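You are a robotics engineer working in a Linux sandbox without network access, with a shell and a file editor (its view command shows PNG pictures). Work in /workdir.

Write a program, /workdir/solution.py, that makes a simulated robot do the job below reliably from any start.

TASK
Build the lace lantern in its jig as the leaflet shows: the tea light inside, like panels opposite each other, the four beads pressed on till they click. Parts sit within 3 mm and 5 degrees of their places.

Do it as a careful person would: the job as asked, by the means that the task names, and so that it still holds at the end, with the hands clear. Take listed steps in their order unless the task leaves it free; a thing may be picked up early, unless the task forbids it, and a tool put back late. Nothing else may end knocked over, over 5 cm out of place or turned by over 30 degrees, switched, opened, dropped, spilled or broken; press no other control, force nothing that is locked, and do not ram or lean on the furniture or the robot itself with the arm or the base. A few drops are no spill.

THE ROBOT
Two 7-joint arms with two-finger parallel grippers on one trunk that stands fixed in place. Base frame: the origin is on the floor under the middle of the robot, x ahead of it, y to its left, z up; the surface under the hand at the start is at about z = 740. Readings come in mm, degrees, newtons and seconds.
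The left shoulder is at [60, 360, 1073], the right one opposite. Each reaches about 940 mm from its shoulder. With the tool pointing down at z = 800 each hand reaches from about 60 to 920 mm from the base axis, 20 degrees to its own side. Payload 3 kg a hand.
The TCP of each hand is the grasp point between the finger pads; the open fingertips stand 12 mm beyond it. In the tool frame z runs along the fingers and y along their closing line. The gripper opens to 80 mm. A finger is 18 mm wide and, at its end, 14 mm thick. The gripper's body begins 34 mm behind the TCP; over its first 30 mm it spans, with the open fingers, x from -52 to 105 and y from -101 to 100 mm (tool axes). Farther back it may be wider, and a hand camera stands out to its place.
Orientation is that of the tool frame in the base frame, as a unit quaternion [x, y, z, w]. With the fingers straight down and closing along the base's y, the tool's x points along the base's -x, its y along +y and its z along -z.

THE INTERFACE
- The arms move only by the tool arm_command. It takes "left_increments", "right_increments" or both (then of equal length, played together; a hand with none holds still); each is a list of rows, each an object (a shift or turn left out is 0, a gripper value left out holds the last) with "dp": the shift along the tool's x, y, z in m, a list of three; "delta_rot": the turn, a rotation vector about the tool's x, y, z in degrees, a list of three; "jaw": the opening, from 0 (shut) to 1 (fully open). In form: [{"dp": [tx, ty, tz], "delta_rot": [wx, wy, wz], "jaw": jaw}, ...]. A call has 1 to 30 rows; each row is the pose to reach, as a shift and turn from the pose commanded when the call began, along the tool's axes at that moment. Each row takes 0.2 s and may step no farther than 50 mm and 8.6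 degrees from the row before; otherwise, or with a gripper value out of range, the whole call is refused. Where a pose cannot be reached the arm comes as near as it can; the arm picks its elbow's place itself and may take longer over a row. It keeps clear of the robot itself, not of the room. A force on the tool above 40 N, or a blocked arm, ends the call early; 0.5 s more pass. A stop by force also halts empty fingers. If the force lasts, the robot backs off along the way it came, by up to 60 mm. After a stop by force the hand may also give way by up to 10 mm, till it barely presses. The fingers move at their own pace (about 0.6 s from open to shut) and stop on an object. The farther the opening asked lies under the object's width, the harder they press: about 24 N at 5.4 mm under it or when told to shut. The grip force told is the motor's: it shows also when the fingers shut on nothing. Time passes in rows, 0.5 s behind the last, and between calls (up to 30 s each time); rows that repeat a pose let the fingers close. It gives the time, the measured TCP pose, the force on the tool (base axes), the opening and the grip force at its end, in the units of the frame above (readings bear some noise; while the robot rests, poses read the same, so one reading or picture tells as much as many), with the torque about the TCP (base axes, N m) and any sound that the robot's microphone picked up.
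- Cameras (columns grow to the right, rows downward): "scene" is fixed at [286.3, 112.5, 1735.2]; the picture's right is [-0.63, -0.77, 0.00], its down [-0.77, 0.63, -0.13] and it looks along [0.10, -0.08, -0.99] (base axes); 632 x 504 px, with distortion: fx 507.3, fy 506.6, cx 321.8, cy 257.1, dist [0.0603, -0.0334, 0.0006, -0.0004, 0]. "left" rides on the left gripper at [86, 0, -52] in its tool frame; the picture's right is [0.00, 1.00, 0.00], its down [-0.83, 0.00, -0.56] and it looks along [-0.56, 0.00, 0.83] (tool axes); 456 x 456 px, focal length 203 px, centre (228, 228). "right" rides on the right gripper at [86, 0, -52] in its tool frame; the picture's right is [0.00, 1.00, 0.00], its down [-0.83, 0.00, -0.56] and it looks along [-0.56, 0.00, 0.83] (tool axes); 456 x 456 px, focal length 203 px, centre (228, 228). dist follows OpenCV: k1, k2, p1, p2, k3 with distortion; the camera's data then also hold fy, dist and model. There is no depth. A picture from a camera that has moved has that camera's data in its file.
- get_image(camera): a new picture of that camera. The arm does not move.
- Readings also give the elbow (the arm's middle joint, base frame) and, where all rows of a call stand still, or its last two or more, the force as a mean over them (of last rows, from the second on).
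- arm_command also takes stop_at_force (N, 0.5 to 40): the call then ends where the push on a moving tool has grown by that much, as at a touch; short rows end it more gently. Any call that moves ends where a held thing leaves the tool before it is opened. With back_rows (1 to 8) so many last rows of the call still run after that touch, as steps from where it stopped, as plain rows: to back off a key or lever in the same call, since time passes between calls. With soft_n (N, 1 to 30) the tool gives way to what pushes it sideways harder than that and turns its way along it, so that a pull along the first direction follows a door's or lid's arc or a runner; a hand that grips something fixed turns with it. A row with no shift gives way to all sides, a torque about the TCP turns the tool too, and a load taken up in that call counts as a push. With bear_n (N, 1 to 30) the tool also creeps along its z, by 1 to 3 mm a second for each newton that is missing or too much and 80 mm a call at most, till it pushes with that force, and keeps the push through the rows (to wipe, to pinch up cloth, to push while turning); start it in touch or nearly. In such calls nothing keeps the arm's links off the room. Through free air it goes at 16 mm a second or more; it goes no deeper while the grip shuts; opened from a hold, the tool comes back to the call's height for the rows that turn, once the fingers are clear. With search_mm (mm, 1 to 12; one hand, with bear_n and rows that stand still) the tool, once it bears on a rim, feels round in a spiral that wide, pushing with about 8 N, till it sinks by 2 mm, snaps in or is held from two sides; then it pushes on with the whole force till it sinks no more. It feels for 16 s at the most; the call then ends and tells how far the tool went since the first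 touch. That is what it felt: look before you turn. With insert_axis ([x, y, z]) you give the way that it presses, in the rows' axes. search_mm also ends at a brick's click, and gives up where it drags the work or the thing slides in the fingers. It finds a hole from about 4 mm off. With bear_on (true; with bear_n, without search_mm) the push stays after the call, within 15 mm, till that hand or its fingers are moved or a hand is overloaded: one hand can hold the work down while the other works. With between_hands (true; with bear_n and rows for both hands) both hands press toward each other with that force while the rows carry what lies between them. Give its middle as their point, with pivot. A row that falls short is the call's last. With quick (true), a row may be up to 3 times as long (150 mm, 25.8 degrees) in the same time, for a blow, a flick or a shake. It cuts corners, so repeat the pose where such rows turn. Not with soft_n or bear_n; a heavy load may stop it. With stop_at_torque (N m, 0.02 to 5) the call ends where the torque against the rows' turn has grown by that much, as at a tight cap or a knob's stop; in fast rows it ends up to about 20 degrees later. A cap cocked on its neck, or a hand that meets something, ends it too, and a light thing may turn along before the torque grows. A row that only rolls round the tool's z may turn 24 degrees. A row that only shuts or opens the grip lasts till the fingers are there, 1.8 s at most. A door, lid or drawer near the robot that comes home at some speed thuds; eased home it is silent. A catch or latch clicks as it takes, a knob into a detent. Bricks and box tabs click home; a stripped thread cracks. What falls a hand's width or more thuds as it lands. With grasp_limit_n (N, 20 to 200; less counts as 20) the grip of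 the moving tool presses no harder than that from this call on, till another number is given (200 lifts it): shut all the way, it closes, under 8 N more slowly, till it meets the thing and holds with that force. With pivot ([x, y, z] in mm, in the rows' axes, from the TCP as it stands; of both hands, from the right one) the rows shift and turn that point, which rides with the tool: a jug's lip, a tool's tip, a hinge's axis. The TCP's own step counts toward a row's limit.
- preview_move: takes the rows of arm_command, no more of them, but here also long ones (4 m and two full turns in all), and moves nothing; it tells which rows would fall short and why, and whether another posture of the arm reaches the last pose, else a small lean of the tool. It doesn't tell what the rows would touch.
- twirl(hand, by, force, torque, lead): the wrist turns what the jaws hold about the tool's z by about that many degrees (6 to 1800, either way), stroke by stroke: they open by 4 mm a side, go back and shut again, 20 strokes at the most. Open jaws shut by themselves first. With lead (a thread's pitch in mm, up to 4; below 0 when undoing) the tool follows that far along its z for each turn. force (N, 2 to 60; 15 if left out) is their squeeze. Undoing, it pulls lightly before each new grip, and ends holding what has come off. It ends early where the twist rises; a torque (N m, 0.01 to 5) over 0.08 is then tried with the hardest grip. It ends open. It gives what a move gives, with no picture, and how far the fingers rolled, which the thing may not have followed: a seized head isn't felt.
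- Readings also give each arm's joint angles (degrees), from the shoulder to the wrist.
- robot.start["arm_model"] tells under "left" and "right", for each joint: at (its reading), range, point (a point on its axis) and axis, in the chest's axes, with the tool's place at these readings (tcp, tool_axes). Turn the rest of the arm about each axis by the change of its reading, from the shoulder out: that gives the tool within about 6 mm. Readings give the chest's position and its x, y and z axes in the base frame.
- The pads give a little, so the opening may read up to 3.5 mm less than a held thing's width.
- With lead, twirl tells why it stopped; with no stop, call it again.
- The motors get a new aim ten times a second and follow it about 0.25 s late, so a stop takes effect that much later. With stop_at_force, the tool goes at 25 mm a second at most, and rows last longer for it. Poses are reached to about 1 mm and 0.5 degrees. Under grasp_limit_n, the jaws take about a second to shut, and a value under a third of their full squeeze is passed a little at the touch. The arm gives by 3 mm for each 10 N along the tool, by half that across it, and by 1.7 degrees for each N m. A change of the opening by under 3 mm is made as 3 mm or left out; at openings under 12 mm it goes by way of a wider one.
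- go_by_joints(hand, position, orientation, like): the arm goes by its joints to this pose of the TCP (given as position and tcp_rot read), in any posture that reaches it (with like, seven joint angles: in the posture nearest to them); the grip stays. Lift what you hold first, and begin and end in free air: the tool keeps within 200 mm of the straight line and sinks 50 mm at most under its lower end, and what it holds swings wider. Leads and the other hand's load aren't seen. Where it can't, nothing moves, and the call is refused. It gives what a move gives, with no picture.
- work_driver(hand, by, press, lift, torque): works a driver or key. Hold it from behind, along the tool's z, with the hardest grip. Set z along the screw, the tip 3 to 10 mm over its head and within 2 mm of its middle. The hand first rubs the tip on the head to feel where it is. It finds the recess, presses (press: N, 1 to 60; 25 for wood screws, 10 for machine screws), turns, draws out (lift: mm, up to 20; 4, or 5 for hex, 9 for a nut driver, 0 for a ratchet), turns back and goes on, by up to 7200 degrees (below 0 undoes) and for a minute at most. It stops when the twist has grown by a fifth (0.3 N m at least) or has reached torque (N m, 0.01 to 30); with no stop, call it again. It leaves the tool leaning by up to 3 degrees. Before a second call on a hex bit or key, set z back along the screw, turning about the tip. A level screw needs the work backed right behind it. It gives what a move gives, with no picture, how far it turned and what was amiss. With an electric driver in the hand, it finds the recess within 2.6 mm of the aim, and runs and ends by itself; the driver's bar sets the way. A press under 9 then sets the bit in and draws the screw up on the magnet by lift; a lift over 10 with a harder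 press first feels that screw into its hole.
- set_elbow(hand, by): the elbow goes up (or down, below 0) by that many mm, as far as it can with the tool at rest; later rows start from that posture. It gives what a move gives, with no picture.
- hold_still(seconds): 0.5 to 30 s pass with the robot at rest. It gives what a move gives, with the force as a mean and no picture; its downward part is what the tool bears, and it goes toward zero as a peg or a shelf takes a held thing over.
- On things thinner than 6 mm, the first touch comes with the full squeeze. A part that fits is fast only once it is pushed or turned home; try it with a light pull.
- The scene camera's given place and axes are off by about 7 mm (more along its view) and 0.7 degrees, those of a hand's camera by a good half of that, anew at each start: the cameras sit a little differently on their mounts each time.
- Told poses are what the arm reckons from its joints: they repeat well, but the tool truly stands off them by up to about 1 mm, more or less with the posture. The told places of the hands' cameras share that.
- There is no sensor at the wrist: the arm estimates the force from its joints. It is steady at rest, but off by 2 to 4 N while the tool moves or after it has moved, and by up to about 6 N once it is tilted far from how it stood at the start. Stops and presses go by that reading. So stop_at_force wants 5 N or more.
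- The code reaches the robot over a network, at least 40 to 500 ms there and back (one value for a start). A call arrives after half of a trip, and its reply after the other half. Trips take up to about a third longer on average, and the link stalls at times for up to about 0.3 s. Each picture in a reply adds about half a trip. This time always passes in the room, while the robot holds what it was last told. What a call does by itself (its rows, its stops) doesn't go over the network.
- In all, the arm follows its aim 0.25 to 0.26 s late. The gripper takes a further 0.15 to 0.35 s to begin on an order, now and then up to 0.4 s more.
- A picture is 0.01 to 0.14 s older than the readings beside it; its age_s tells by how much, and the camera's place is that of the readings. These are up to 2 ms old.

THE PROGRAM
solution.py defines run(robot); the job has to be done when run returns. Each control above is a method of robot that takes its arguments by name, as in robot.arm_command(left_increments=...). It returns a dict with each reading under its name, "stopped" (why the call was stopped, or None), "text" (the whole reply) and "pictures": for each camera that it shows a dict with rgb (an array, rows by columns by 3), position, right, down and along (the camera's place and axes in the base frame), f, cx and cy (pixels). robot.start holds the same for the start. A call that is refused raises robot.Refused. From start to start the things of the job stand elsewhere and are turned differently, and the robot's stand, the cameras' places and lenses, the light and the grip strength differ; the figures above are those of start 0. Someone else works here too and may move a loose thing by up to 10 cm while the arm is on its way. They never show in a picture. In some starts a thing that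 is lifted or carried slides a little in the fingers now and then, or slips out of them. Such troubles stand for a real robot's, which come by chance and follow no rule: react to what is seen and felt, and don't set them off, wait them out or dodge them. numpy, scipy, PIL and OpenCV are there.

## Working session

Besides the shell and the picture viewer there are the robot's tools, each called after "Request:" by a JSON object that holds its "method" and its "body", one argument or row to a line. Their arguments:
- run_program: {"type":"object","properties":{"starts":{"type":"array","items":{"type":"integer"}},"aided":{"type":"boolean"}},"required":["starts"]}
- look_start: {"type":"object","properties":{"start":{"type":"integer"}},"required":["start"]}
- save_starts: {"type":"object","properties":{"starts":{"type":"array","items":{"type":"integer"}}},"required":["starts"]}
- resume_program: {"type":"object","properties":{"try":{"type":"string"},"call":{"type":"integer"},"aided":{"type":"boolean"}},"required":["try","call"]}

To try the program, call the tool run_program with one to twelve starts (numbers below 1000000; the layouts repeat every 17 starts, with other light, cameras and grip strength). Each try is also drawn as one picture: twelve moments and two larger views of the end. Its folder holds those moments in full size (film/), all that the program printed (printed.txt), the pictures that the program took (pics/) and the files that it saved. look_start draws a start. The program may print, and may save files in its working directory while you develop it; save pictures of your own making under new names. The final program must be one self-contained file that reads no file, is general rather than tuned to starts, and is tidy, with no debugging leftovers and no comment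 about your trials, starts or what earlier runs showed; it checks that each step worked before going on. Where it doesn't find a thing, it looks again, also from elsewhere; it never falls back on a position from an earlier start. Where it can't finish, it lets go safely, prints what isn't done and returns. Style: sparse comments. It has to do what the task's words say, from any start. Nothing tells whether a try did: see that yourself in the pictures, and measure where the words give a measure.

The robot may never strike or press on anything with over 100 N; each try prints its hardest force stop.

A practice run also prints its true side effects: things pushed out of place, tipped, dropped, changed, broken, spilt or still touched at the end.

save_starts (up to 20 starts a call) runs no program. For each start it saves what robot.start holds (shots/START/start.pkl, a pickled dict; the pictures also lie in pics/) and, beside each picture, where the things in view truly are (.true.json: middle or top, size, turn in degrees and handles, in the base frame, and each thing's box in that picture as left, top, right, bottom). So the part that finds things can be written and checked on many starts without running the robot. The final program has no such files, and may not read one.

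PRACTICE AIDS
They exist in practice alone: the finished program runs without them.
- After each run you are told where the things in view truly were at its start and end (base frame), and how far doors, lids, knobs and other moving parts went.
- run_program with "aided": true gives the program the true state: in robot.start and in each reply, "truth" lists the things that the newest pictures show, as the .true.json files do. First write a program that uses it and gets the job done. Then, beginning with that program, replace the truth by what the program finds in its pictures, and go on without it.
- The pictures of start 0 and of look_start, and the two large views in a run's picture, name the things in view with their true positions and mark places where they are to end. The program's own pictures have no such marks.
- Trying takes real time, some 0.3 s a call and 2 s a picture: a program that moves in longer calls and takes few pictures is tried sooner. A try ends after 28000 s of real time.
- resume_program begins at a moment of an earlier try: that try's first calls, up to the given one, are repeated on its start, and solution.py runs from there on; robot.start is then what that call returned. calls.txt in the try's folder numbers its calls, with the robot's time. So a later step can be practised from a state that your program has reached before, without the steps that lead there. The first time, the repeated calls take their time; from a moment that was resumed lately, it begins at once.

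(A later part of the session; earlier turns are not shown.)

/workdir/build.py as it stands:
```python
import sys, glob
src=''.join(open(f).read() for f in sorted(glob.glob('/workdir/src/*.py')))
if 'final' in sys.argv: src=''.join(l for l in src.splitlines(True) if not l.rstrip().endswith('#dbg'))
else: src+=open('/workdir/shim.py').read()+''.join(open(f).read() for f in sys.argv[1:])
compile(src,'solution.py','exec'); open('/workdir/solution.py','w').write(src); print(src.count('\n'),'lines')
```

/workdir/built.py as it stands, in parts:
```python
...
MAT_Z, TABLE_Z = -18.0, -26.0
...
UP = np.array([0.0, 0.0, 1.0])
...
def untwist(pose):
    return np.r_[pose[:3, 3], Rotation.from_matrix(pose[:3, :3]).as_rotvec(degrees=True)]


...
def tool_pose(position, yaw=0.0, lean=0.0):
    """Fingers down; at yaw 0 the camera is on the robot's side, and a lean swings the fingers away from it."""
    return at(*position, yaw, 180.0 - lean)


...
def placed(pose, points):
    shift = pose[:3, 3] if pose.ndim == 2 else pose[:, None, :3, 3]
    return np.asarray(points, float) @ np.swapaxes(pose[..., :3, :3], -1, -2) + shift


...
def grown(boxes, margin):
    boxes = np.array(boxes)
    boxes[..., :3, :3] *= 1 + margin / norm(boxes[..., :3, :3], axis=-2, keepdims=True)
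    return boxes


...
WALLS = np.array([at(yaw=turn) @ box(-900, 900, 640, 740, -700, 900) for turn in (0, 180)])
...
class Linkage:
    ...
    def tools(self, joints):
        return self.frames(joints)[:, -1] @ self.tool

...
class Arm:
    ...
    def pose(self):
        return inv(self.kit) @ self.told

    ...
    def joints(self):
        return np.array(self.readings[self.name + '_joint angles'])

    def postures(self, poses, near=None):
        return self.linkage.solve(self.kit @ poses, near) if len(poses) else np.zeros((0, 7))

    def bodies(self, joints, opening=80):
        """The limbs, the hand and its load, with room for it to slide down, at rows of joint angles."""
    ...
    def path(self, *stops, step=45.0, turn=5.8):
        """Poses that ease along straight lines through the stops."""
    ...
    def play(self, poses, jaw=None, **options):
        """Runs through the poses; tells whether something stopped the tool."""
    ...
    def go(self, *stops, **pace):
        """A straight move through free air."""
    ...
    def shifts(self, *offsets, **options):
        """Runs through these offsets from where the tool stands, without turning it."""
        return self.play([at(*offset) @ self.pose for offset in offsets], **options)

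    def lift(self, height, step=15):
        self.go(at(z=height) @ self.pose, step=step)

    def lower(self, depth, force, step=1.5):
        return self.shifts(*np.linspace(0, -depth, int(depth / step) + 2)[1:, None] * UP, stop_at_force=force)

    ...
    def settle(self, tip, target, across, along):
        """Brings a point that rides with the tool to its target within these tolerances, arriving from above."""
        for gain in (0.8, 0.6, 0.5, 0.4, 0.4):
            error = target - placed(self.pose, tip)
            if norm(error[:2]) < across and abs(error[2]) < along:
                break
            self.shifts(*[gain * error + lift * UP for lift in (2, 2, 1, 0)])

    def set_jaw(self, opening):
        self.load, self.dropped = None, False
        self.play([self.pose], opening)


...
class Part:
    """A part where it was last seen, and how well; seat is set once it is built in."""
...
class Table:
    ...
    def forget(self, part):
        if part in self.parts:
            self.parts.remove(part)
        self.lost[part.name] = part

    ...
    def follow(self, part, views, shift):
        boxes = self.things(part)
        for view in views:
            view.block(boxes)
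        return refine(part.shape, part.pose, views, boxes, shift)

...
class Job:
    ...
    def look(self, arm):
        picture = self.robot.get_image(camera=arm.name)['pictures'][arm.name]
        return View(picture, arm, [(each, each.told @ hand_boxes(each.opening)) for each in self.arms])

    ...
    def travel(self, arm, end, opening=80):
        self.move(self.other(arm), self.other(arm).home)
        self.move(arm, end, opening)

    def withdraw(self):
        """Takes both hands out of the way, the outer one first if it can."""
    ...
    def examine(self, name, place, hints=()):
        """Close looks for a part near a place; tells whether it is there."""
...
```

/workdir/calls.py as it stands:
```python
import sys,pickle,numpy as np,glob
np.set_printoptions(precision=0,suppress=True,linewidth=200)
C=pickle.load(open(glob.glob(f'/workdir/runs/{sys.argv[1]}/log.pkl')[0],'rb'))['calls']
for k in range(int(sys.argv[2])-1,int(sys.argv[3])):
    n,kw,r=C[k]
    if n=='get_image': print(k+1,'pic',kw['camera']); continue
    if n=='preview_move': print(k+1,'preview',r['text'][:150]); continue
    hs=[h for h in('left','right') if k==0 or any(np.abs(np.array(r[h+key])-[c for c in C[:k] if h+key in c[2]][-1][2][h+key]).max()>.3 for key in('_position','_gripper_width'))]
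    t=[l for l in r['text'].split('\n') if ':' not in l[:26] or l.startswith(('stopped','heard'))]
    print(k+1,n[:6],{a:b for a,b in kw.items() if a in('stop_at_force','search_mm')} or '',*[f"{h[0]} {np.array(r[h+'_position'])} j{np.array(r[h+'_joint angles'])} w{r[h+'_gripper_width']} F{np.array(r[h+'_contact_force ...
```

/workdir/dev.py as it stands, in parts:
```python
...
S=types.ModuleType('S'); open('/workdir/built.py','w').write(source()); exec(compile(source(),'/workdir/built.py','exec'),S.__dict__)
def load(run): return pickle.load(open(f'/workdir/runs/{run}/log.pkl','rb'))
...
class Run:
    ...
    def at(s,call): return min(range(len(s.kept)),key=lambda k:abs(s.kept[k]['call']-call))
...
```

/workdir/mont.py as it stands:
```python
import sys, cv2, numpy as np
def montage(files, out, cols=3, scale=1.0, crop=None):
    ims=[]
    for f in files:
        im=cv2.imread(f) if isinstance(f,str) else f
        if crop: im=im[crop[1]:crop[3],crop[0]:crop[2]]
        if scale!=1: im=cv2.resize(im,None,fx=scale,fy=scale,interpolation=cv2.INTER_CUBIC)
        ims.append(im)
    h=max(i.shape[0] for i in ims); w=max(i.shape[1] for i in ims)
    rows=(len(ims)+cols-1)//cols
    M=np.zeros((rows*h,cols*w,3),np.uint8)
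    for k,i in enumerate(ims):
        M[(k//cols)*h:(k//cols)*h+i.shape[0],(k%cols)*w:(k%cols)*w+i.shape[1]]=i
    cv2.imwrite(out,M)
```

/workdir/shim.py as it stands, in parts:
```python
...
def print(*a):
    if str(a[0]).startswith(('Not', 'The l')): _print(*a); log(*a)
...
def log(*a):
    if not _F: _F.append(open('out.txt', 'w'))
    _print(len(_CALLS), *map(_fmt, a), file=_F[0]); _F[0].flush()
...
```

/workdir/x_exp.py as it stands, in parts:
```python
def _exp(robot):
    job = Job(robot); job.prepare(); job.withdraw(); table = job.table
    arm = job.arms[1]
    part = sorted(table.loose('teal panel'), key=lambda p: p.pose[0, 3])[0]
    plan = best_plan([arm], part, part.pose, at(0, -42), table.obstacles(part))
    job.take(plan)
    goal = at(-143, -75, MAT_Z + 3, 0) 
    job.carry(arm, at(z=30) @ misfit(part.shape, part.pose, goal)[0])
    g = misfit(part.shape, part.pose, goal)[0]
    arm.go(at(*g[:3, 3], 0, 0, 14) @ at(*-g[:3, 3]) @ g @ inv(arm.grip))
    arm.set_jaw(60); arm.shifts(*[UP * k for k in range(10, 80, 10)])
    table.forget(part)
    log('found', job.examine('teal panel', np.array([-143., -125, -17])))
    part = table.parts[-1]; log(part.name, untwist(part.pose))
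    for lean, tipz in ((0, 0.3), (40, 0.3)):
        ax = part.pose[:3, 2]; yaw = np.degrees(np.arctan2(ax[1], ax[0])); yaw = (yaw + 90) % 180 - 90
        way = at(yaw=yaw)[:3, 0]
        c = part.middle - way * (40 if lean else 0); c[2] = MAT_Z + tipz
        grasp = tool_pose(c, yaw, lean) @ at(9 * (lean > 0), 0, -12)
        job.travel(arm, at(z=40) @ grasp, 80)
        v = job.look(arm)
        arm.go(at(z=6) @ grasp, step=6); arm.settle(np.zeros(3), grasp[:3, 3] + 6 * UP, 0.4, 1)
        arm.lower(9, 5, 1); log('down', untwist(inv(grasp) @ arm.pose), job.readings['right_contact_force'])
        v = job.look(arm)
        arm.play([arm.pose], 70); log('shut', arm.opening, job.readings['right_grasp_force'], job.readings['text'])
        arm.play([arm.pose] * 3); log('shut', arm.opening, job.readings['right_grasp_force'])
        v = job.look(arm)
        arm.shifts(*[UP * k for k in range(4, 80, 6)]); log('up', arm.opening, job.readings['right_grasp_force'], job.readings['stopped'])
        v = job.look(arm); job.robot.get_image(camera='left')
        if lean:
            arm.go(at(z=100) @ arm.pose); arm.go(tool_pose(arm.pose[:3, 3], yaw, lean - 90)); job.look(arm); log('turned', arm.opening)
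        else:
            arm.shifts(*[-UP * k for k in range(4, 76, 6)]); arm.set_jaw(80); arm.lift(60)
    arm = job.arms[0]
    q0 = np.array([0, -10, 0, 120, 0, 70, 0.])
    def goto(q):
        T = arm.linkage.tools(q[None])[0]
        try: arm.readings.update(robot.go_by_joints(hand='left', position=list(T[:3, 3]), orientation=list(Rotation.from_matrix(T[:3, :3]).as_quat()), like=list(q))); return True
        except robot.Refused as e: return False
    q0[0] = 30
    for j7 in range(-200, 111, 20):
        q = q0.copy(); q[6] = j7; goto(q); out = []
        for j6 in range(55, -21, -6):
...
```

```bash
cd /workdir && python3 - <<'E'
s=open('x_exp.py').read()
s=s.replace("goal = at(-143, -75, MAT_Z + 3, 0) ","goal = at(-95, -240, MAT_Z + 3, 0) ")
s=s.replace("[-143., -125, -17]","[-95., -290, -17]").replace("yaw = (yaw + 90) % 180 - 90","yaw = yaw % 180")
s=s.replace("    for lean, tipz in ((0, 0.3), (40, 0.3)):","    for lean, tipz in ((0, 0.3), (-40, 0.3)):")
s=s.replace("c = part.middle - way * (40 if lean else 0)","c = part.middle + way * (38 if lean else 0)").replace("at(9 * (lean > 0), 0, -12)","at(9 * (lean < 0), 0, -12)").replace("lean - 90))","lean + 90))")
s=s.replace("    arm = job.arms[0]\n    q0","def _probe(robot, job):\n    arm = job.arms[0]\n    q0").replace("    arm = job.arms[1]\n","    _probe(robot, job); job.withdraw(); arm = job.arms[1]\n")
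open('x_exp.py','w').write(s)
E
python3 build.py x_exp.py; python3 -c "
from dev import *
for lean in (-40,40): print(lean, S.placed(S.tool_pose((0,0,0),0,lean),[[9,0,12],[-9,0,12]]))"
```

```text
1837 lines
-40 [[-14.61   0.    -3.41]
 [ -0.82   0.   -14.98]]
40 [[  0.82   0.   -14.98]
 [ 14.61   0.    -3.41]]
```

Request:
{"method": "run_program", "body": {
  "starts": [0]
}}

```text
start 0: the program ran to its end; ended at 311 s after 231 calls; force stops 1, the hardest at 44 N; side effects: lantern panel1 is still touched; picture: runs/024_start0/film.png
truly, at the start (base frame, mm): lantern post middle [564.0, 115.0, 813.0], turned -90.0 degrees; lantern post middle [564.0, 175.0, 813.0], turned -90.0 degrees; lantern post middle [504.0, 115.0, 813.0], turned -90.0 degrees; lantern post middle [504.0, 175.0, 813.0], turned -90.0 degrees; pink lace panel middle [579.0, -175.0, 796.0], turned -90.0 degrees; pink lace panel middle [475.0, -175.0, 796.0], turned -90.0 degrees; teal lace panel middle [527.0, -175.0, 796.0], turned -90.0 degrees; teal lace panel middle [423.0, -175.0, 796.0], turned -90.0 degrees; battery tea light middle [388.0, -24.0, 767.0], turned 102.0 degrees; lantern top frame middle [394.0, 215.0, 760.0], turned -90.0 degrees; lantern roof middle [548.0, -306.0, 771.0], turned 118.0 degrees; pearl end bead middle [623.0, 61.0, 749.0], turned 47.0 degrees; pearl end bead middle [455.0, 134.0, 757.0], turned -22.0 degrees; pearl end bead middle [342.0, 110.0, 757.0], turned -60.0 degrees; pearl end bead middle [337.0, -244.0, 757.0], turned 175.0 degrees; lantern leaflet middle [781.0, -99.0, 873.0], turned -93.0 degrees
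truly, at the end (base frame, mm): lantern post middle [564.0, 115.0, 813.0], turned -90.0 degrees; lantern post middle [564.0, 175.0, 813.0], turned -90.0 degrees; lantern post middle [504.0, 115.0, 813.0], turned -90.0 degrees; lantern post middle [504.0, 175.0, 813.0], turned -90.0 degrees; pink lace panel middle [579.0, -175.0, 796.0], turned -90.0 degrees; pink lace panel middle [476.0, -173.0, 796.0], turned -90.0 degrees; teal lace panel middle [527.0, -175.0, 796.0], turned -90.0 degrees; teal lace panel middle [437.0, -272.0, 749.0], turned -3.0 degrees; battery tea light middle [388.0, -24.0, 767.0], turned 102.0 degrees; lantern top frame middle [394.0, 215.0, 760.0], turned -90.0 degrees; lantern roof middle [548.0, -306.0, 771.0], turned 118.0 degrees; pearl end bead middle [623.0, 61.0, 749.0], turned 47.0 degrees; pearl end bead middle [455.0, 134.0, 757.0], turned -22.0 degrees; pearl end bead middle [342.0, 110.0, 757.0], turned -60.0 degrees; pearl end bead middle [337.0, -244.0, 757.0], turned 175.0 degrees; lantern project board middle [464.0, -15.0, 753.0], turned -90.0 degrees
lution.py", line 1810, in _exp
    arm.go(at(z=6) @ grasp, step=6); arm.settle(np.zeros(3), grasp[:3, 3] + 6 * UP, 0.4, 1)
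    ~~~~~~^^^^^^^^^^^^^^^^^^^^^^^^^
  File "solution.py", line 878, in go
    raise Setback('the arm was stopped on its way')
<run_path>.Setback: the arm was stopped on its way
```

```bash
cd /workdir && sed -n '12,100p' runs/024_start0/out.txt | cut -c1-420
```

```text
42 probe -180 55 [ 26. -10. 4. 120. 1. 55. -181.]
57 probe -160 -17 [ 31. -10. -1. 120. 0. -17. -160.]
72 probe -140 -17 [ 32. -10. -1. 120. 2. -17. -142.]
87 probe -120 -17 [ 30. -10. 0. 120. 0. -17. -120.]
90 probe -100 55 [ 26. -10. 4. 120. 1. 55. -101.]
105 probe -80 -17 [ 30. -10. 0. 120. 0. -17. -80.]
120 probe -60 -17 [ 30. -10. 0. 120. 1. -17. -61.]
123 probe -40 55 [ 27. -10. 3. 120. 1. 55. -41.]
126 probe -20 55 [ 25. -10. 5. 120. 1. 56. -21.]
141 probe 0 -17 [ 30. -10. 1. 120. 2. -17. -1.]
155 probe 20 -11 [ 32. -10. -1. 120. 3. -11. 17.]
168 probe 40 -5 [ 31. -10. -0. 120. 3. -5. 37.]
182 probe 60 -11 [ 28. -10. 2. 120. 4. -11. 57.]
185 probe 80 55 [ 27. -10. 3. 120. 1. 55. 79.]
188 probe 100 55 [ 24. -10. 5. 120. 1. 55. 99.]
190 plan teal panel right 2.35 21 [ -81.24 -159.39 29.82] grip [ 0. 0. 86.] lean [0.73 0.03]
193 hover 0.48 0.63 [-0.02 -0.56 0. -0.09 -0.47 0.31] nearby [0.61, [ 0.26 -2.69 0. ]]
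196 grip 1.40 [-0.05 -0.49 0.94 0.08 0.08 -0.04]
212 spot teal panel [0.75, [ -95.02 -340.32 -16.38 -0.38 -127.18 -127.21]] [0.17, [-131.16 -298.51 -17.95 -0.5 -0.59 89.75]]
212 found True
212 teal panel [ -95.02 -340.32 -16.38 -0.38 -127.18 -127.21]
216 down [ 0.28 -0.42 -1.74 0.32 -0.16 -0.12] [-0.30, -0.20, 1.60]
218 shut 69.80 0.00 time_s: 293.5 left_position: [484.2, 385.7, 1106.2] left_tcp_rot: [0.707, 0.707, 0.002, 0.002] left_contact_force: [-1.0, 0.6, -0.2] left_mean force: [-1.0, 0.65, -0.26] left_wrist_torque: [-0.03, -0.08, 0.12] left_gripper_width: 79.9 left_grasp_force: 0.1 left_joint angles: [-2.5, -23.1, -0.8, 137.5, -0.4, 65.3, -93.1] left_elbow: [12.1, 359.1, 1396.1] right_position: [409.5, -307.7, 761.9] right
219 shut 69.80 0.10
221 up 69.80 0.00 None
231 STOPPED right stopped in row 8 (right hand): the force on the tool passed its limit at 44 N (the readings are from after the [ -89.59 -251.55 18.54]
231 cpu 26.19 349.58
```

```bash
cd /workdir && python3 calls.py 024_start0 213 226 200 | cut -c1-330; python3 - <<'E'
from dev import *
R=Run('024_start0'); ims=[]
for n in sorted(R.files):
    if n>212: ims.append(cv2.resize(cv2.rotate(cv2.imread(R.files[n]),cv2.ROTATE_180),None,fx=1.3,fy=1.3))
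montage(ims[:6],'v/a.png',3)
E
```

```text
213 go_by_  r [ 409. -307.  800.] j[  6.   8.   2. 163.  -3.   9. -79.] w79.9 F[0. 1. 0.] 
214 pic right
215 arm_co  r [ 409. -307.  766.] j[  6.  16.   1. 162.  -4.   2. -79.] w79.9 F[0. 0. 0.] right joints allow a turn about the tool's z of: [250.0, -180.0]
216 arm_co {'stop_at_force': 5} r [ 410. -308.  762.] j[  6.  17.   1. 161.  -4.   1. -79.] w79.9 F[-0. -0.  2.] right joints allow a turn about the tool's z of: [250.0, -180.0] stopped in row 8 (right hand): the force on the tool changed by as much as was asked; the commanded pose now lies on the row's line, as
217 pic right
218 arm_co  r [ 410. -308.  762.] j[  6.  17.   1. 161.  -4.   1. -79.] w69.8 F[-0.  0.  1.] right joints allow a turn about the tool's z of: [250.0, -180.0]
219 arm_co  right joints allow a turn about the tool's z of: [250.0, -180.0]
220 pic right
221 arm_co  r [ 409. -308.  837.] j[  3.  -1.   5. 165.   1.  16. -82.] w69.8 F[-1. -0. -0.] right joints allow a turn about the tool's z of: [200.0, -120.0]
222 pic right
223 pic left
224 arm_co  r [ 409. -308.  767.] j[  6.  16.   1. 162.  -5.   2. -78.] w69.8 F[1. 0. 0.] right joints allow a turn about the tool's z of: [250.0, -180.0]
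225 arm_co  r [ 409. -308.  767.] j[  6.  16.   1. 162.  -5.   2. -78.] w79.9 F[1. 1. 0.] right joints allow a turn about the tool's z of: [250.0, -180.0]
226 arm_co  r [ 408. -307.  827.] j[  2.   2.   6. 164.   0.  14. -82.] w79.9 F[ 1. -0. -0.] right joints allow a turn about the tool's z of: [200.0, -120.0]
```

View /workdir/v/a.png

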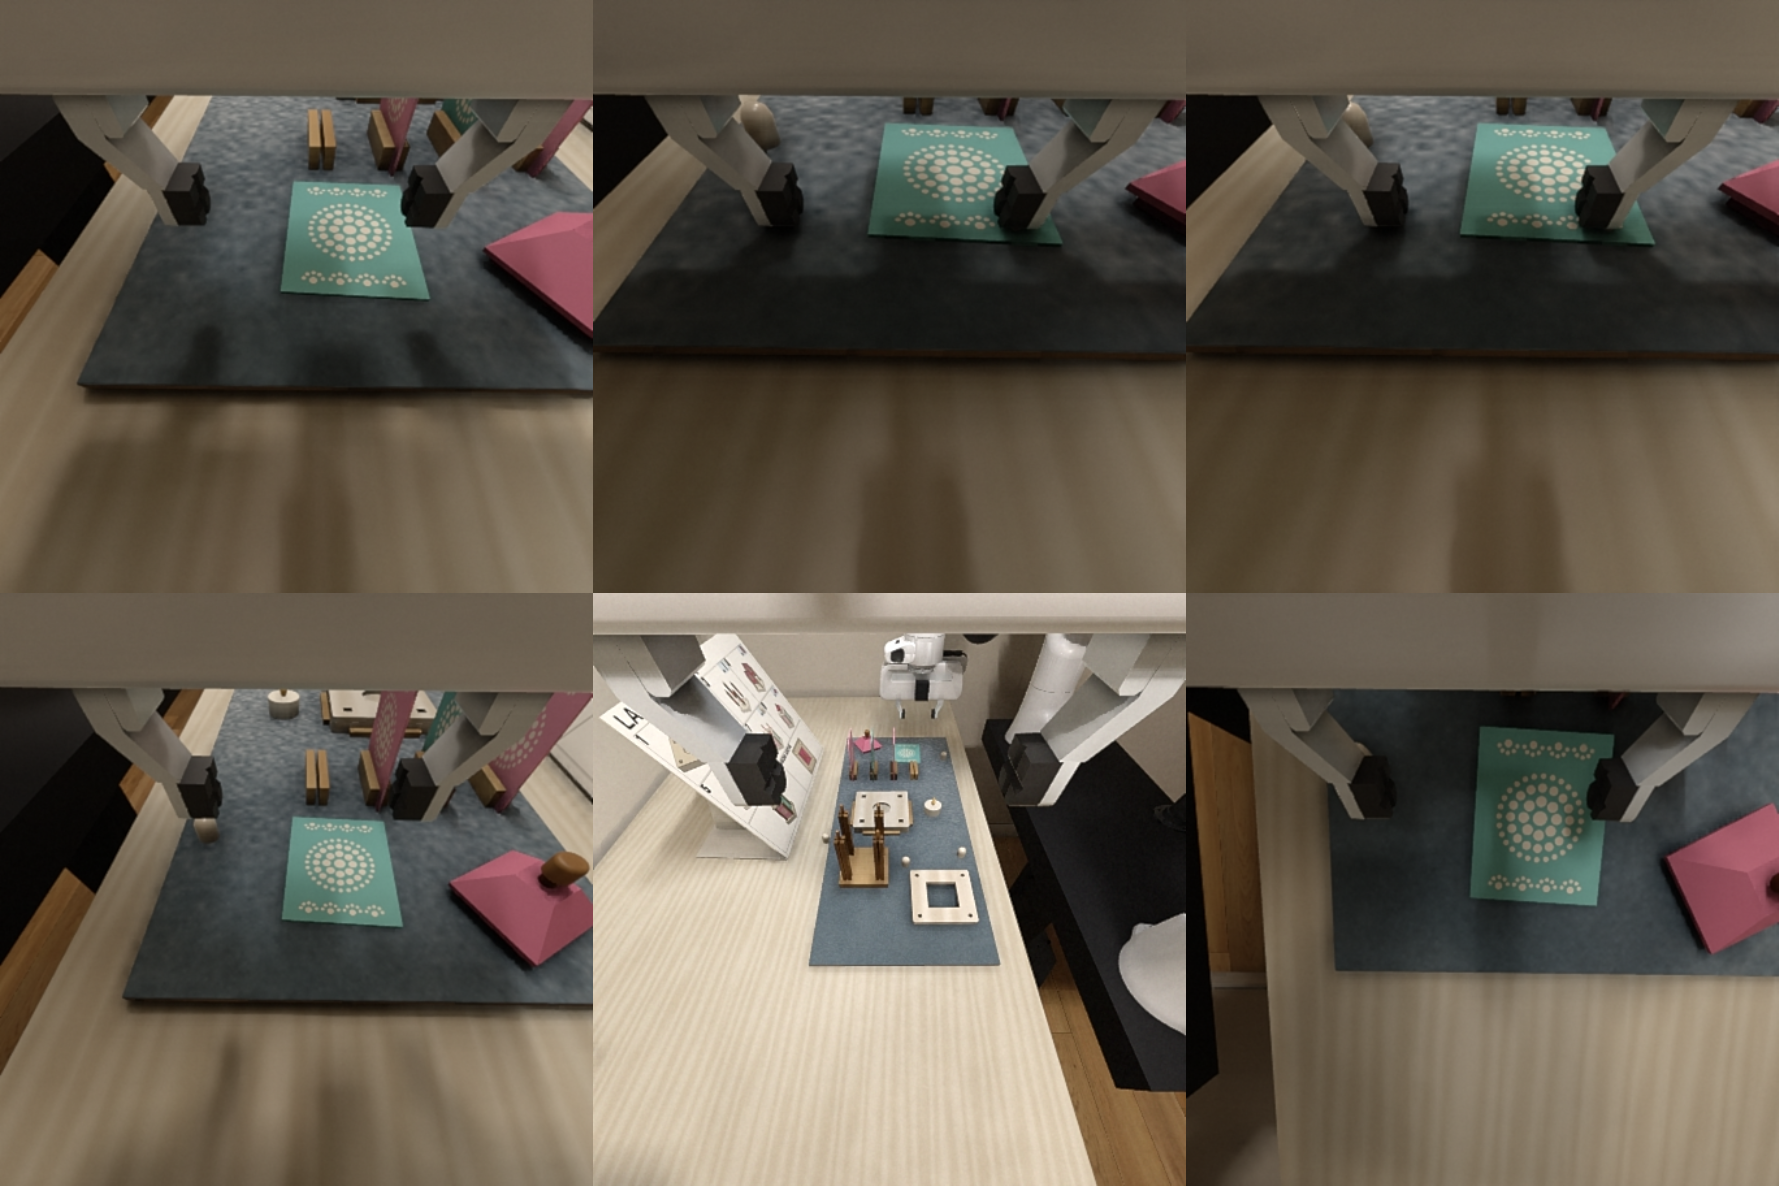

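```bash
cd /workdir && cat > x_restore.py <<'E'

def _restore(robot, run, call):
    d = _pickle.load(open(f'/workdir/runs/{run}/log.pkl', 'rb'))
    start = dict(d['start'])
    for c in d['calls'][:call]:
        if c[0] not in ('get_image', 'preview_move'): start.update(c[2])
    robot.start = start
    job = Job(robot)
    e = [e for e in d['kept'] if e['call'] <= call][-1]
    for a in job.arms: a.__dict__.update(e['arms'][a.name])
    for arm, idle in (job.arms, job.arms[::-1]):
        arm.bounds = np.r_[WALLS, grown(idle.bodies(idle.postures(idle.home[None]))[0], 15)]
    t = job.table; t.parts = [Part(*p) for p in e['parts']]; t.base = t.parts[0]; t.fixtures = list(e['fixtures']); t.mat = e['mat']
    for p in t.parts: p.sure = True
    return job
E
cat > x_exp.py <<'E'

def _exp(robot):
    job = _restore(robot, '024_start0', 214); table = job.table; arm = job.arms[1]
    for lean, tipz, off in ((0, 0.3, -8), (-40, 0.3, 38)):
        log('found', job.examine('teal panel', np.array([-85., -275, -17])))
        part = table.parts[-1]; log(part.name, untwist(part.pose))
        ax = part.pose[:3, 2]; yaw = np.degrees(np.arctan2(ax[1], ax[0])) % 180
        way = at(yaw=yaw)[:3, 0]
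        c = part.middle + way * off; c[2] = MAT_Z + tipz
        grasp = tool_pose(c, yaw, lean) @ at(9 * (lean < 0), 0, -12)
        job.travel(arm, at(z=40) @ grasp, 80)
        v = job.look(arm); log('hover', table.follow(part, [v], 1.5)[1][:3, 3] - part.pose[:3, 3])
        arm.play(arm.path(at(z=6) @ grasp, step=5), stop_at_force=6); arm.settle(np.zeros(3), grasp[:3, 3] + 6 * UP, 0.4, 1)
        arm.lower(9, 5, 1); log('down', untwist(inv(grasp) @ arm.pose), job.readings['right_contact_force'])
        arm.play([arm.pose], 70); log('shut', arm.opening, job.readings['right_grasp_force'])
        arm.play([arm.pose] * 3); log('shut', arm.opening, job.readings['right_grasp_force'])
        v = job.look(arm)
        arm.shifts(*[UP * k for k in range(4, 80, 6)]); log('up', arm.opening, job.readings['right_grasp_force'], job.readings['stopped'])
        v = job.look(arm); job.robot.get_image(camera='left')
        if lean:
            arm.go(at(z=100) @ arm.pose); arm.go(tool_pose(arm.pose[:3, 3], yaw, lean + 80)); job.look(arm); log('turned', arm.opening)
        else:
            arm.go(at(-95, -300, arm.pose[2, 3]) @ at(*-arm.pose[:3, 3]) @ arm.pose)
            arm.shifts(*[-UP * k for k in range(4, 76, 6)]); arm.set_jaw(80); arm.lift(60)
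        table.forget(part)
_run = _exp
E
python3 build.py x_restore.py x_exp.py; sed -n '212,218p' runs/024_start0/calls.txt | cut -c1-100
```

```text
1828 lines
212 281.3 s get_image
213 287.6 s go_by_joints
214 287.7 s get_image
215 290.1 s arm_command
216 292.4 s arm_command
217 292.4 s get_image
218 293.5 s arm_command
```

Request:
{"method": "resume_program", "body": {
  "try": "024_start0",
  "call": 213
}}

```text
start 0: the program ran to its end; ended at 370 s after 49 calls; force stops 1, the hardest at 48 N; side effects: none; picture: runs/025_start0/film.png
truly, at the start (base frame, mm): lantern post middle [564.0, 115.0, 813.0], turned -90.0 degrees; lantern post middle [564.0, 175.0, 813.0], turned -90.0 degrees; lantern post middle [504.0, 115.0, 813.0], turned -90.0 degrees; lantern post middle [504.0, 175.0, 813.0], turned -90.0 degrees; pink lace panel middle [579.0, -175.0, 796.0], turned -90.0 degrees; pink lace panel middle [475.0, -175.0, 796.0], turned -90.0 degrees; teal lace panel middle [527.0, -175.0, 796.0], turned -90.0 degrees; teal lace panel middle [423.0, -175.0, 796.0], turned -90.0 degrees; battery tea light middle [388.0, -24.0, 767.0], turned 102.0 degrees; lantern top frame middle [394.0, 215.0, 760.0], turned -90.0 degrees; lantern roof middle [548.0, -306.0, 771.0], turned 118.0 degrees; pearl end bead middle [623.0, 61.0, 749.0], turned 47.0 degrees; pearl end bead middle [455.0, 134.0, 757.0], turned -22.0 degrees; pearl end bead middle [342.0, 110.0, 757.0], turned -60.0 degrees; pearl end bead middle [337.0, -244.0, 757.0], turned 175.0 degrees; lantern leaflet middle [781.0, -99.0, 873.0], turned -93.0 degrees
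truly, at the end (base frame, mm): lantern post middle [564.0, 115.0, 813.0], turned -90.0 degrees; lantern post middle [564.0, 175.0, 813.0], turned -90.0 degrees; lantern post middle [504.0, 115.0, 813.0], turned -90.0 degrees; lantern post middle [504.0, 175.0, 813.0], turned -90.0 degrees; pink lace panel middle [579.0, -175.0, 796.0], turned -90.0 degrees; pink lace panel middle [477.0, -173.0, 796.0], turned -90.0 degrees; teal lace panel middle [527.0, -175.0, 796.0], turned -90.0 degrees; teal lace panel middle [410.0, -306.0, 749.0], turned -3.0 degrees; battery tea light middle [388.0, -24.0, 767.0], turned 102.0 degrees; lantern top frame middle [394.0, 215.0, 760.0], turned -90.0 degrees; lantern roof middle [548.0, -306.0, 771.0], turned 118.0 degrees; pearl end bead middle [623.0, 61.0, 749.0], turned 47.0 degrees; pearl end bead middle [455.0, 134.0, 757.0], turned -22.0 degrees; pearl end bead middle [342.0, 110.0, 757.0], turned -60.0 degrees; pearl end bead middle [337.0, -244.0, 757.0], turned 175.0 degrees; lantern base middle [504.0, -15.0, 757.0], turned -90.0 degrees
```

```bash
cd /workdir && cut -c1-250 runs/025_start0/out.txt;  python3 - <<'E'
from dev import *
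fs=sorted(glob.glob('runs/025_start0/pics/*.png')); print(len(fs))
ims=[cv2.resize(cv2.rotate(cv2.imread(f),cv2.ROTATE_180),None,fx=1,fy=1) for f in fs if 'scene' not in f]
montage(ims[-14:][:4]+ims[-5:],'v/a.png',5)
E
```

```text
8 spot teal panel [0.73, [ -69.25 -304.53 -16.28 3.84 125.99 125.82]] [0.15, [-102.99 -260.83 -17.99 0.12 -0.3 86.7 ]]
8 found True
8 teal panel [ -69.25 -304.53 -16.28 3.84 125.99 125.82]
10 hover [ 0.35 -0.36 -0.06]
12 down [ 0.14 0.19 -0.64 0.41 0.07 -0.05] [0.00, 0.50, 1.90]
13 shut 73.80 18.80
14 shut 73.80 19.00
16 up 73.80 19.00 None
30 spot teal panel [0.75, [ -91.77 -243.48 -16.42 90. -2.42 -2.49]] [0.19, [-130.84 -291.87 -17.87 -1.04 -0.78 86.55]]
30 found True
30 teal panel [ -91.77 -243.48 -16.42 90. -2.42 -2.49]
33 hover [-0.16 -0.55 -0.06]
36 STOPPED right stopped in row 2 (right hand): the force on the tool passed its limit at 48 N (the readings are from after the [ -88.09 -251.05 19.24]
40 down [ 6.57 -2.56 -13.89 4.65 -8.56 5.8 ] [0.60, -0.90, -1.30]
41 shut 69.80 0.00
42 shut 69.80 0.00
44 up 69.80 0.00 None
49 turned 69.80
49 cpu 11.64 226.18
17
```

View /workdir/v/a.png

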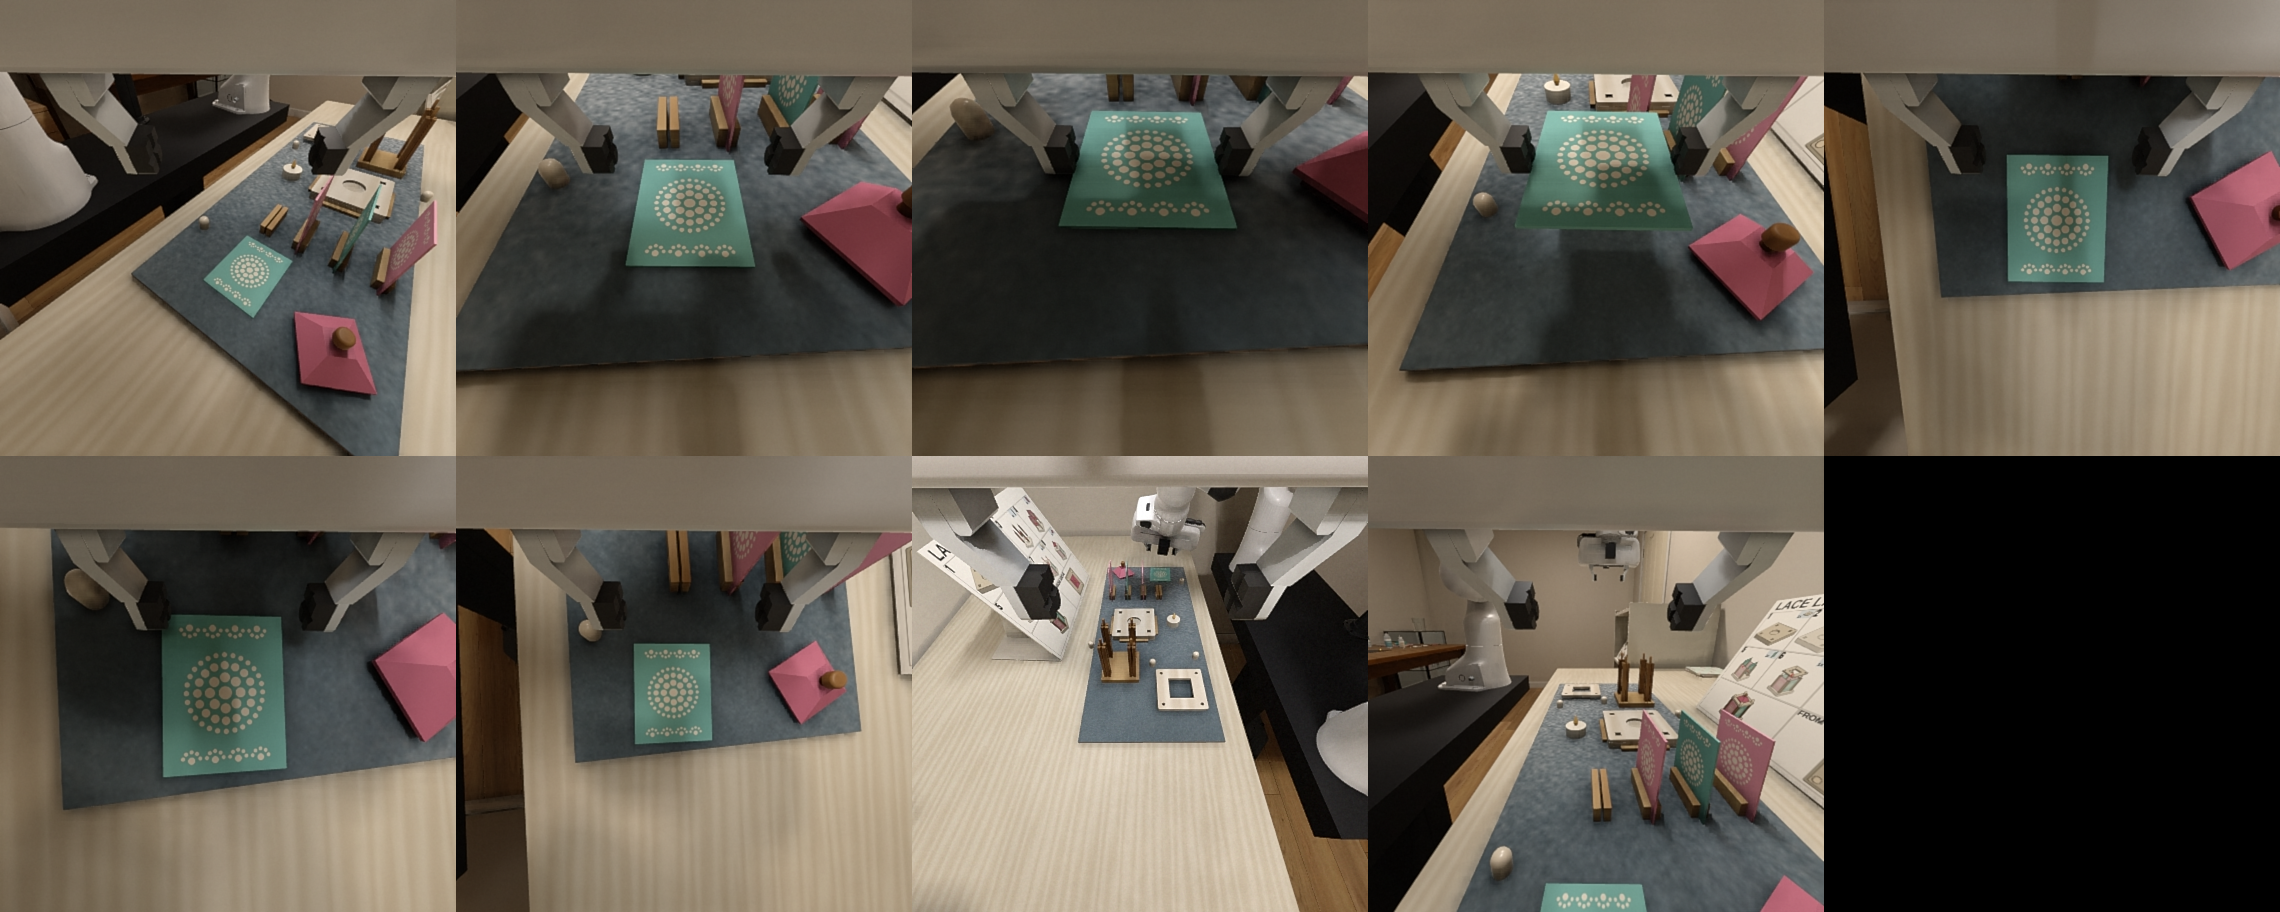

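```bash
cd /workdir
python3 - <<'E'
import pickle,glob,numpy as np
np.set_printoptions(precision=0,suppress=True,linewidth=200)
rows=[]
for f in glob.glob('runs/0[12]*/log.pkl'):
    try: d=pickle.load(open(f,'rb')); C=d['calls']
    except Exception: continue
    prev=None
    for n,kw,r in C:
        if n=='go_by_joints' and prev:
            h=kw['hand']; a=np.array(prev[h+'_joint angles']); b=np.array(r[h+'_joint angles']); rows.append((abs(b-a)[6],a,b,h,prev[h+'_position'][2],r[h+'_position'][2]))
        if 'left_joint angles' in r: prev=r
rows.sort(key=lambda r:-r[0]); print(len(rows))
for r in rows[:12]: print(*r)
E
grep -h REFUSED runs/019*/out.txt | cut -c1-160 | awk '{$1="";print}' | sort | uniq -c | sort -rn | head
```

```text
2486
275.8 [  34.    7.   -3.  157.  153.   15. -165.] [ 25.  -2.  -2. 165. -34.  18. 111.] left 808.3 837.0
275.3 [  19.  -14.   -8.  164.   24.   30. -190.] [ 16. -25.   2. 168. -15.  35.  85.] right 903.6 934.3
274.7 [  31.    6.   -0.  158.  147.   16. -164.] [ 23.  -2.  -0. 165. -34.  17. 111.] left 809.3 837.2
274.6 [  31.    7.   -0.  157.  148.   16. -164.] [ 23.  -2.  -0. 165. -35.  17. 111.] left 807.5 837.6
272.7 [  34.    6.   -2.  158.  147.   15. -162.] [ 25.  -2.  -1. 165. -33.  18. 110.] left 810.8 839.2
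272.7 [  33.    7.   -2.  158.  145.   16. -162.] [ 26.  -2.  -3. 165. -35.  18. 111.] left 809.0 838.8
272.5 [  31.    7.   -1.  157.  146.   16. -163.] [ 24.  -2.  -1. 165. -34.  18. 110.] left 810.0 838.7
271.4 [  31.    7.   -1.  158.  144.   16. -161.] [ 25.  -2.  -3. 165. -35.  17. 110.] left 807.9 836.9
270.9 [  32.    6.   -3.  158.  144.   16. -161.] [ 25.  -2.  -4. 165. -35.  18. 110.] left 808.7 838.3
260.1 [  42.   10.   -4.  154.  142.    4. -148.] [ 35.  -2. -10. 165. -34.  18. 112.] left 808.0 838.0
258.5 [  43.   10.   -4.  154.  140.    4. -146.] [ 35.  -2. -10. 165. -35.  18. 113.] left 807.3 838.2
258.5 [  43.   10.   -5.  153.  141.    4. -146.] [ 36.  -2. -12. 165. -35.  18. 113.] left 807.8 837.8
```

```bash
cd /workdir && cat > x_exp.py <<'E'

def _exp(robot):
    job = _restore(robot, '021_start18', 339); arm = job.arms[0]
    q0 = arm.joints; q1 = np.array([31., 7, 0, 140, 89, 41, -135])
    def goto(q):
        T = arm.linkage.tools(q[None])[0]
        try: arm.readings.update(robot.go_by_joints(hand='left', position=list(T[:3, 3]), orientation=list(Rotation.from_matrix(T[:3, :3]).as_quat()), like=list(q))); log('ok', q.round(), arm.joints.round(), T[:3, 3]); return True
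        except robot.Refused as e: log('no', q.round(), T[:3, 3], e); return False
    goto(q1)
    for f in np.linspace(0.1, 1, 10):
        goto(q0 + f * (q1 - q0))
    goto(q0)
    for f in (0.9, 0.8, 0.7, 0.6, 0.5, 0.4):
        if goto(q0 + f * (q1 - q0)): break
_run = _exp
E
python3 build.py x_restore.py x_exp.py
```

```text
1817 lines
```

Request:
{"method": "resume_program", "body": {
  "try": "021_start18",
  "call": 339
}}

```text
start 18: the program ran to its end; ended at 604 s after 13 calls; force stops 0; side effects: lantern post2 is still touched; picture: runs/026_start18/film.png
truly, at the start (base frame, mm): lantern post middle [564.0, 115.0, 813.0], turned -90.0 degrees; lantern post middle [564.0, 175.0, 813.0], turned -90.0 degrees; lantern post middle [504.0, 115.0, 813.0], turned -90.0 degrees; lantern post middle [504.0, 175.0, 813.0], turned -90.0 degrees; pink lace panel middle [579.0, -175.0, 796.0], turned -90.0 degrees; pink lace panel middle [475.0, -175.0, 796.0], turned -90.0 degrees; teal lace panel middle [527.0, -175.0, 796.0], turned -90.0 degrees; teal lace panel middle [423.0, -175.0, 796.0], turned -90.0 degrees; battery tea light middle [373.0, 25.0, 767.0], turned 12.0 degrees; lantern top frame middle [394.0, 215.0, 760.0], turned -90.0 degrees; lantern roof middle [463.0, -325.0, 771.0], turned -158.0 degrees; pearl end bead middle [607.0, 37.0, 757.0], turned 30.0 degrees; pearl end bead middle [534.0, -239.0, 757.0], turned 50.0 degrees; pearl end bead middle [305.0, -259.0, 749.0], turned -133.0 degrees; pearl end bead middle [367.0, -78.0, 757.0], turned 111.0 degrees; lantern leaflet middle [781.0, 4.0, 873.0], turned -79.0 degrees
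truly, at the end (base frame, mm): lantern post middle [546.0, -56.0, 817.0], turned -90.0 degrees; lantern post middle [462.0, -56.0, 817.0], turned -90.0 degrees; lantern post middle [464.0, 42.0, 875.0], turned 102.0 degrees; lantern post middle [546.0, 28.0, 817.0], turned -90.0 degrees; pink lace panel middle [580.0, -175.0, 796.0], turned -90.0 degrees; pink lace panel middle [476.0, -175.0, 796.0], turned -90.0 degrees; teal lace panel middle [528.0, -175.0, 796.0], turned -90.0 degrees; teal lace panel middle [424.0, -175.0, 796.0], turned -90.0 degrees; battery tea light middle [504.0, -15.0, 779.0], turned 1.0 degrees; lantern top frame middle [395.0, 215.0, 760.0], turned -90.0 degrees; lantern roof middle [463.0, -325.0, 771.0], turned -158.0 degrees; pearl end bead middle [355.0, 25.0, 757.0], turned 79.0 degrees; pearl end bead middle [535.0, -239.0, 757.0], turned 50.0 degrees; pearl end bead middle [305.0, -259.0, 749.0], turned -133.0 degrees; pearl end bead middle [368.0, -78.0, 757.0], turned 111.0 degrees; lantern base middle [504.0, -14.0, 757.0], turned -90.0 degrees
```

```bash
cd /workdir && cut -c1-250 runs/026_start18/out.txt; sed -n '337,345p' runs/021_start18/calls.txt
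```

```text
0 no [ 31. 7. 0. 140. 89. 41. -135.] [465.05 35.72 919.16] it found no way there; nothing moved
1 ok [ 17. 15. 0. 140. 78. 40. 18.] [ 15. 16. 2. 140. 77. 40. 18.] [497.69 155.04 841.31]
2 ok [ 19. 15. 0. 140. 79. 40. 1.] [ 16. 14. 4. 140. 78. 39. 2.] [496.1 141.55 849.6 ]
3 ok [ 20. 14. 0. 140. 80. 40. -16.] [ 19. 14. 2. 140. 80. 40. -16.] [493.99 128.07 857.98]
4 ok [ 22. 13. 0. 140. 81. 40. -33.] [ 19. 13. 3. 140. 81. 40. -32.] [491.38 114.62 866.46]
5 ok [ 23. 12. 0. 140. 83. 40. -50.] [ 20. 12. 4. 140. 82. 40. -49.] [488.25 101.21 875.02]
6 ok [ 25. 11. 0. 140. 84. 40. -67.] [ 20. 11. 5. 140. 84. 40. -67.] [484.62 87.89 883.67]
7 ok [ 26. 10. 0. 140. 85. 41. -84.] [ 24. 10. 2. 140. 85. 40. -84.] [480.48 74.65 892.42]
8 ok [ 28. 9. 0. 140. 86. 41. -101.] [ 25. 9. 4. 140. 86. 40. -101.] [475.83 61.53 901.25]
9 ok [ 29. 8. 0. 140. 88. 41. -118.] [ 25. 8. 4. 140. 88. 40. -118.] [470.69 48.55 910.16]
10 ok [ 31. 7. 0. 140. 89. 41. -135.] [ 26. 7. 5. 140. 88. 40. -134.] [465.05 35.72 919.16]
10 no [ 16. 16. 0. 140. 76. 40. 35.] [498.77 168.51 833.11] it found no way there; nothing moved
11 ok [ 29. 8. 0. 140. 88. 41. -118.] [ 25. 8. 5. 140. 88. 40. -118.] [470.69 48.55 910.16]
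11 cpu 0.85 100.26
337 585.5 s arm_command
338 587.0 s arm_command
339 588.5 s arm_command
340 590.0 s arm_command
341 591.5 s arm_command
342 593.8 s arm_command
343 595.2 s go_by_joints
344 601.7 s arm_command
345 602.9 s arm_command
```

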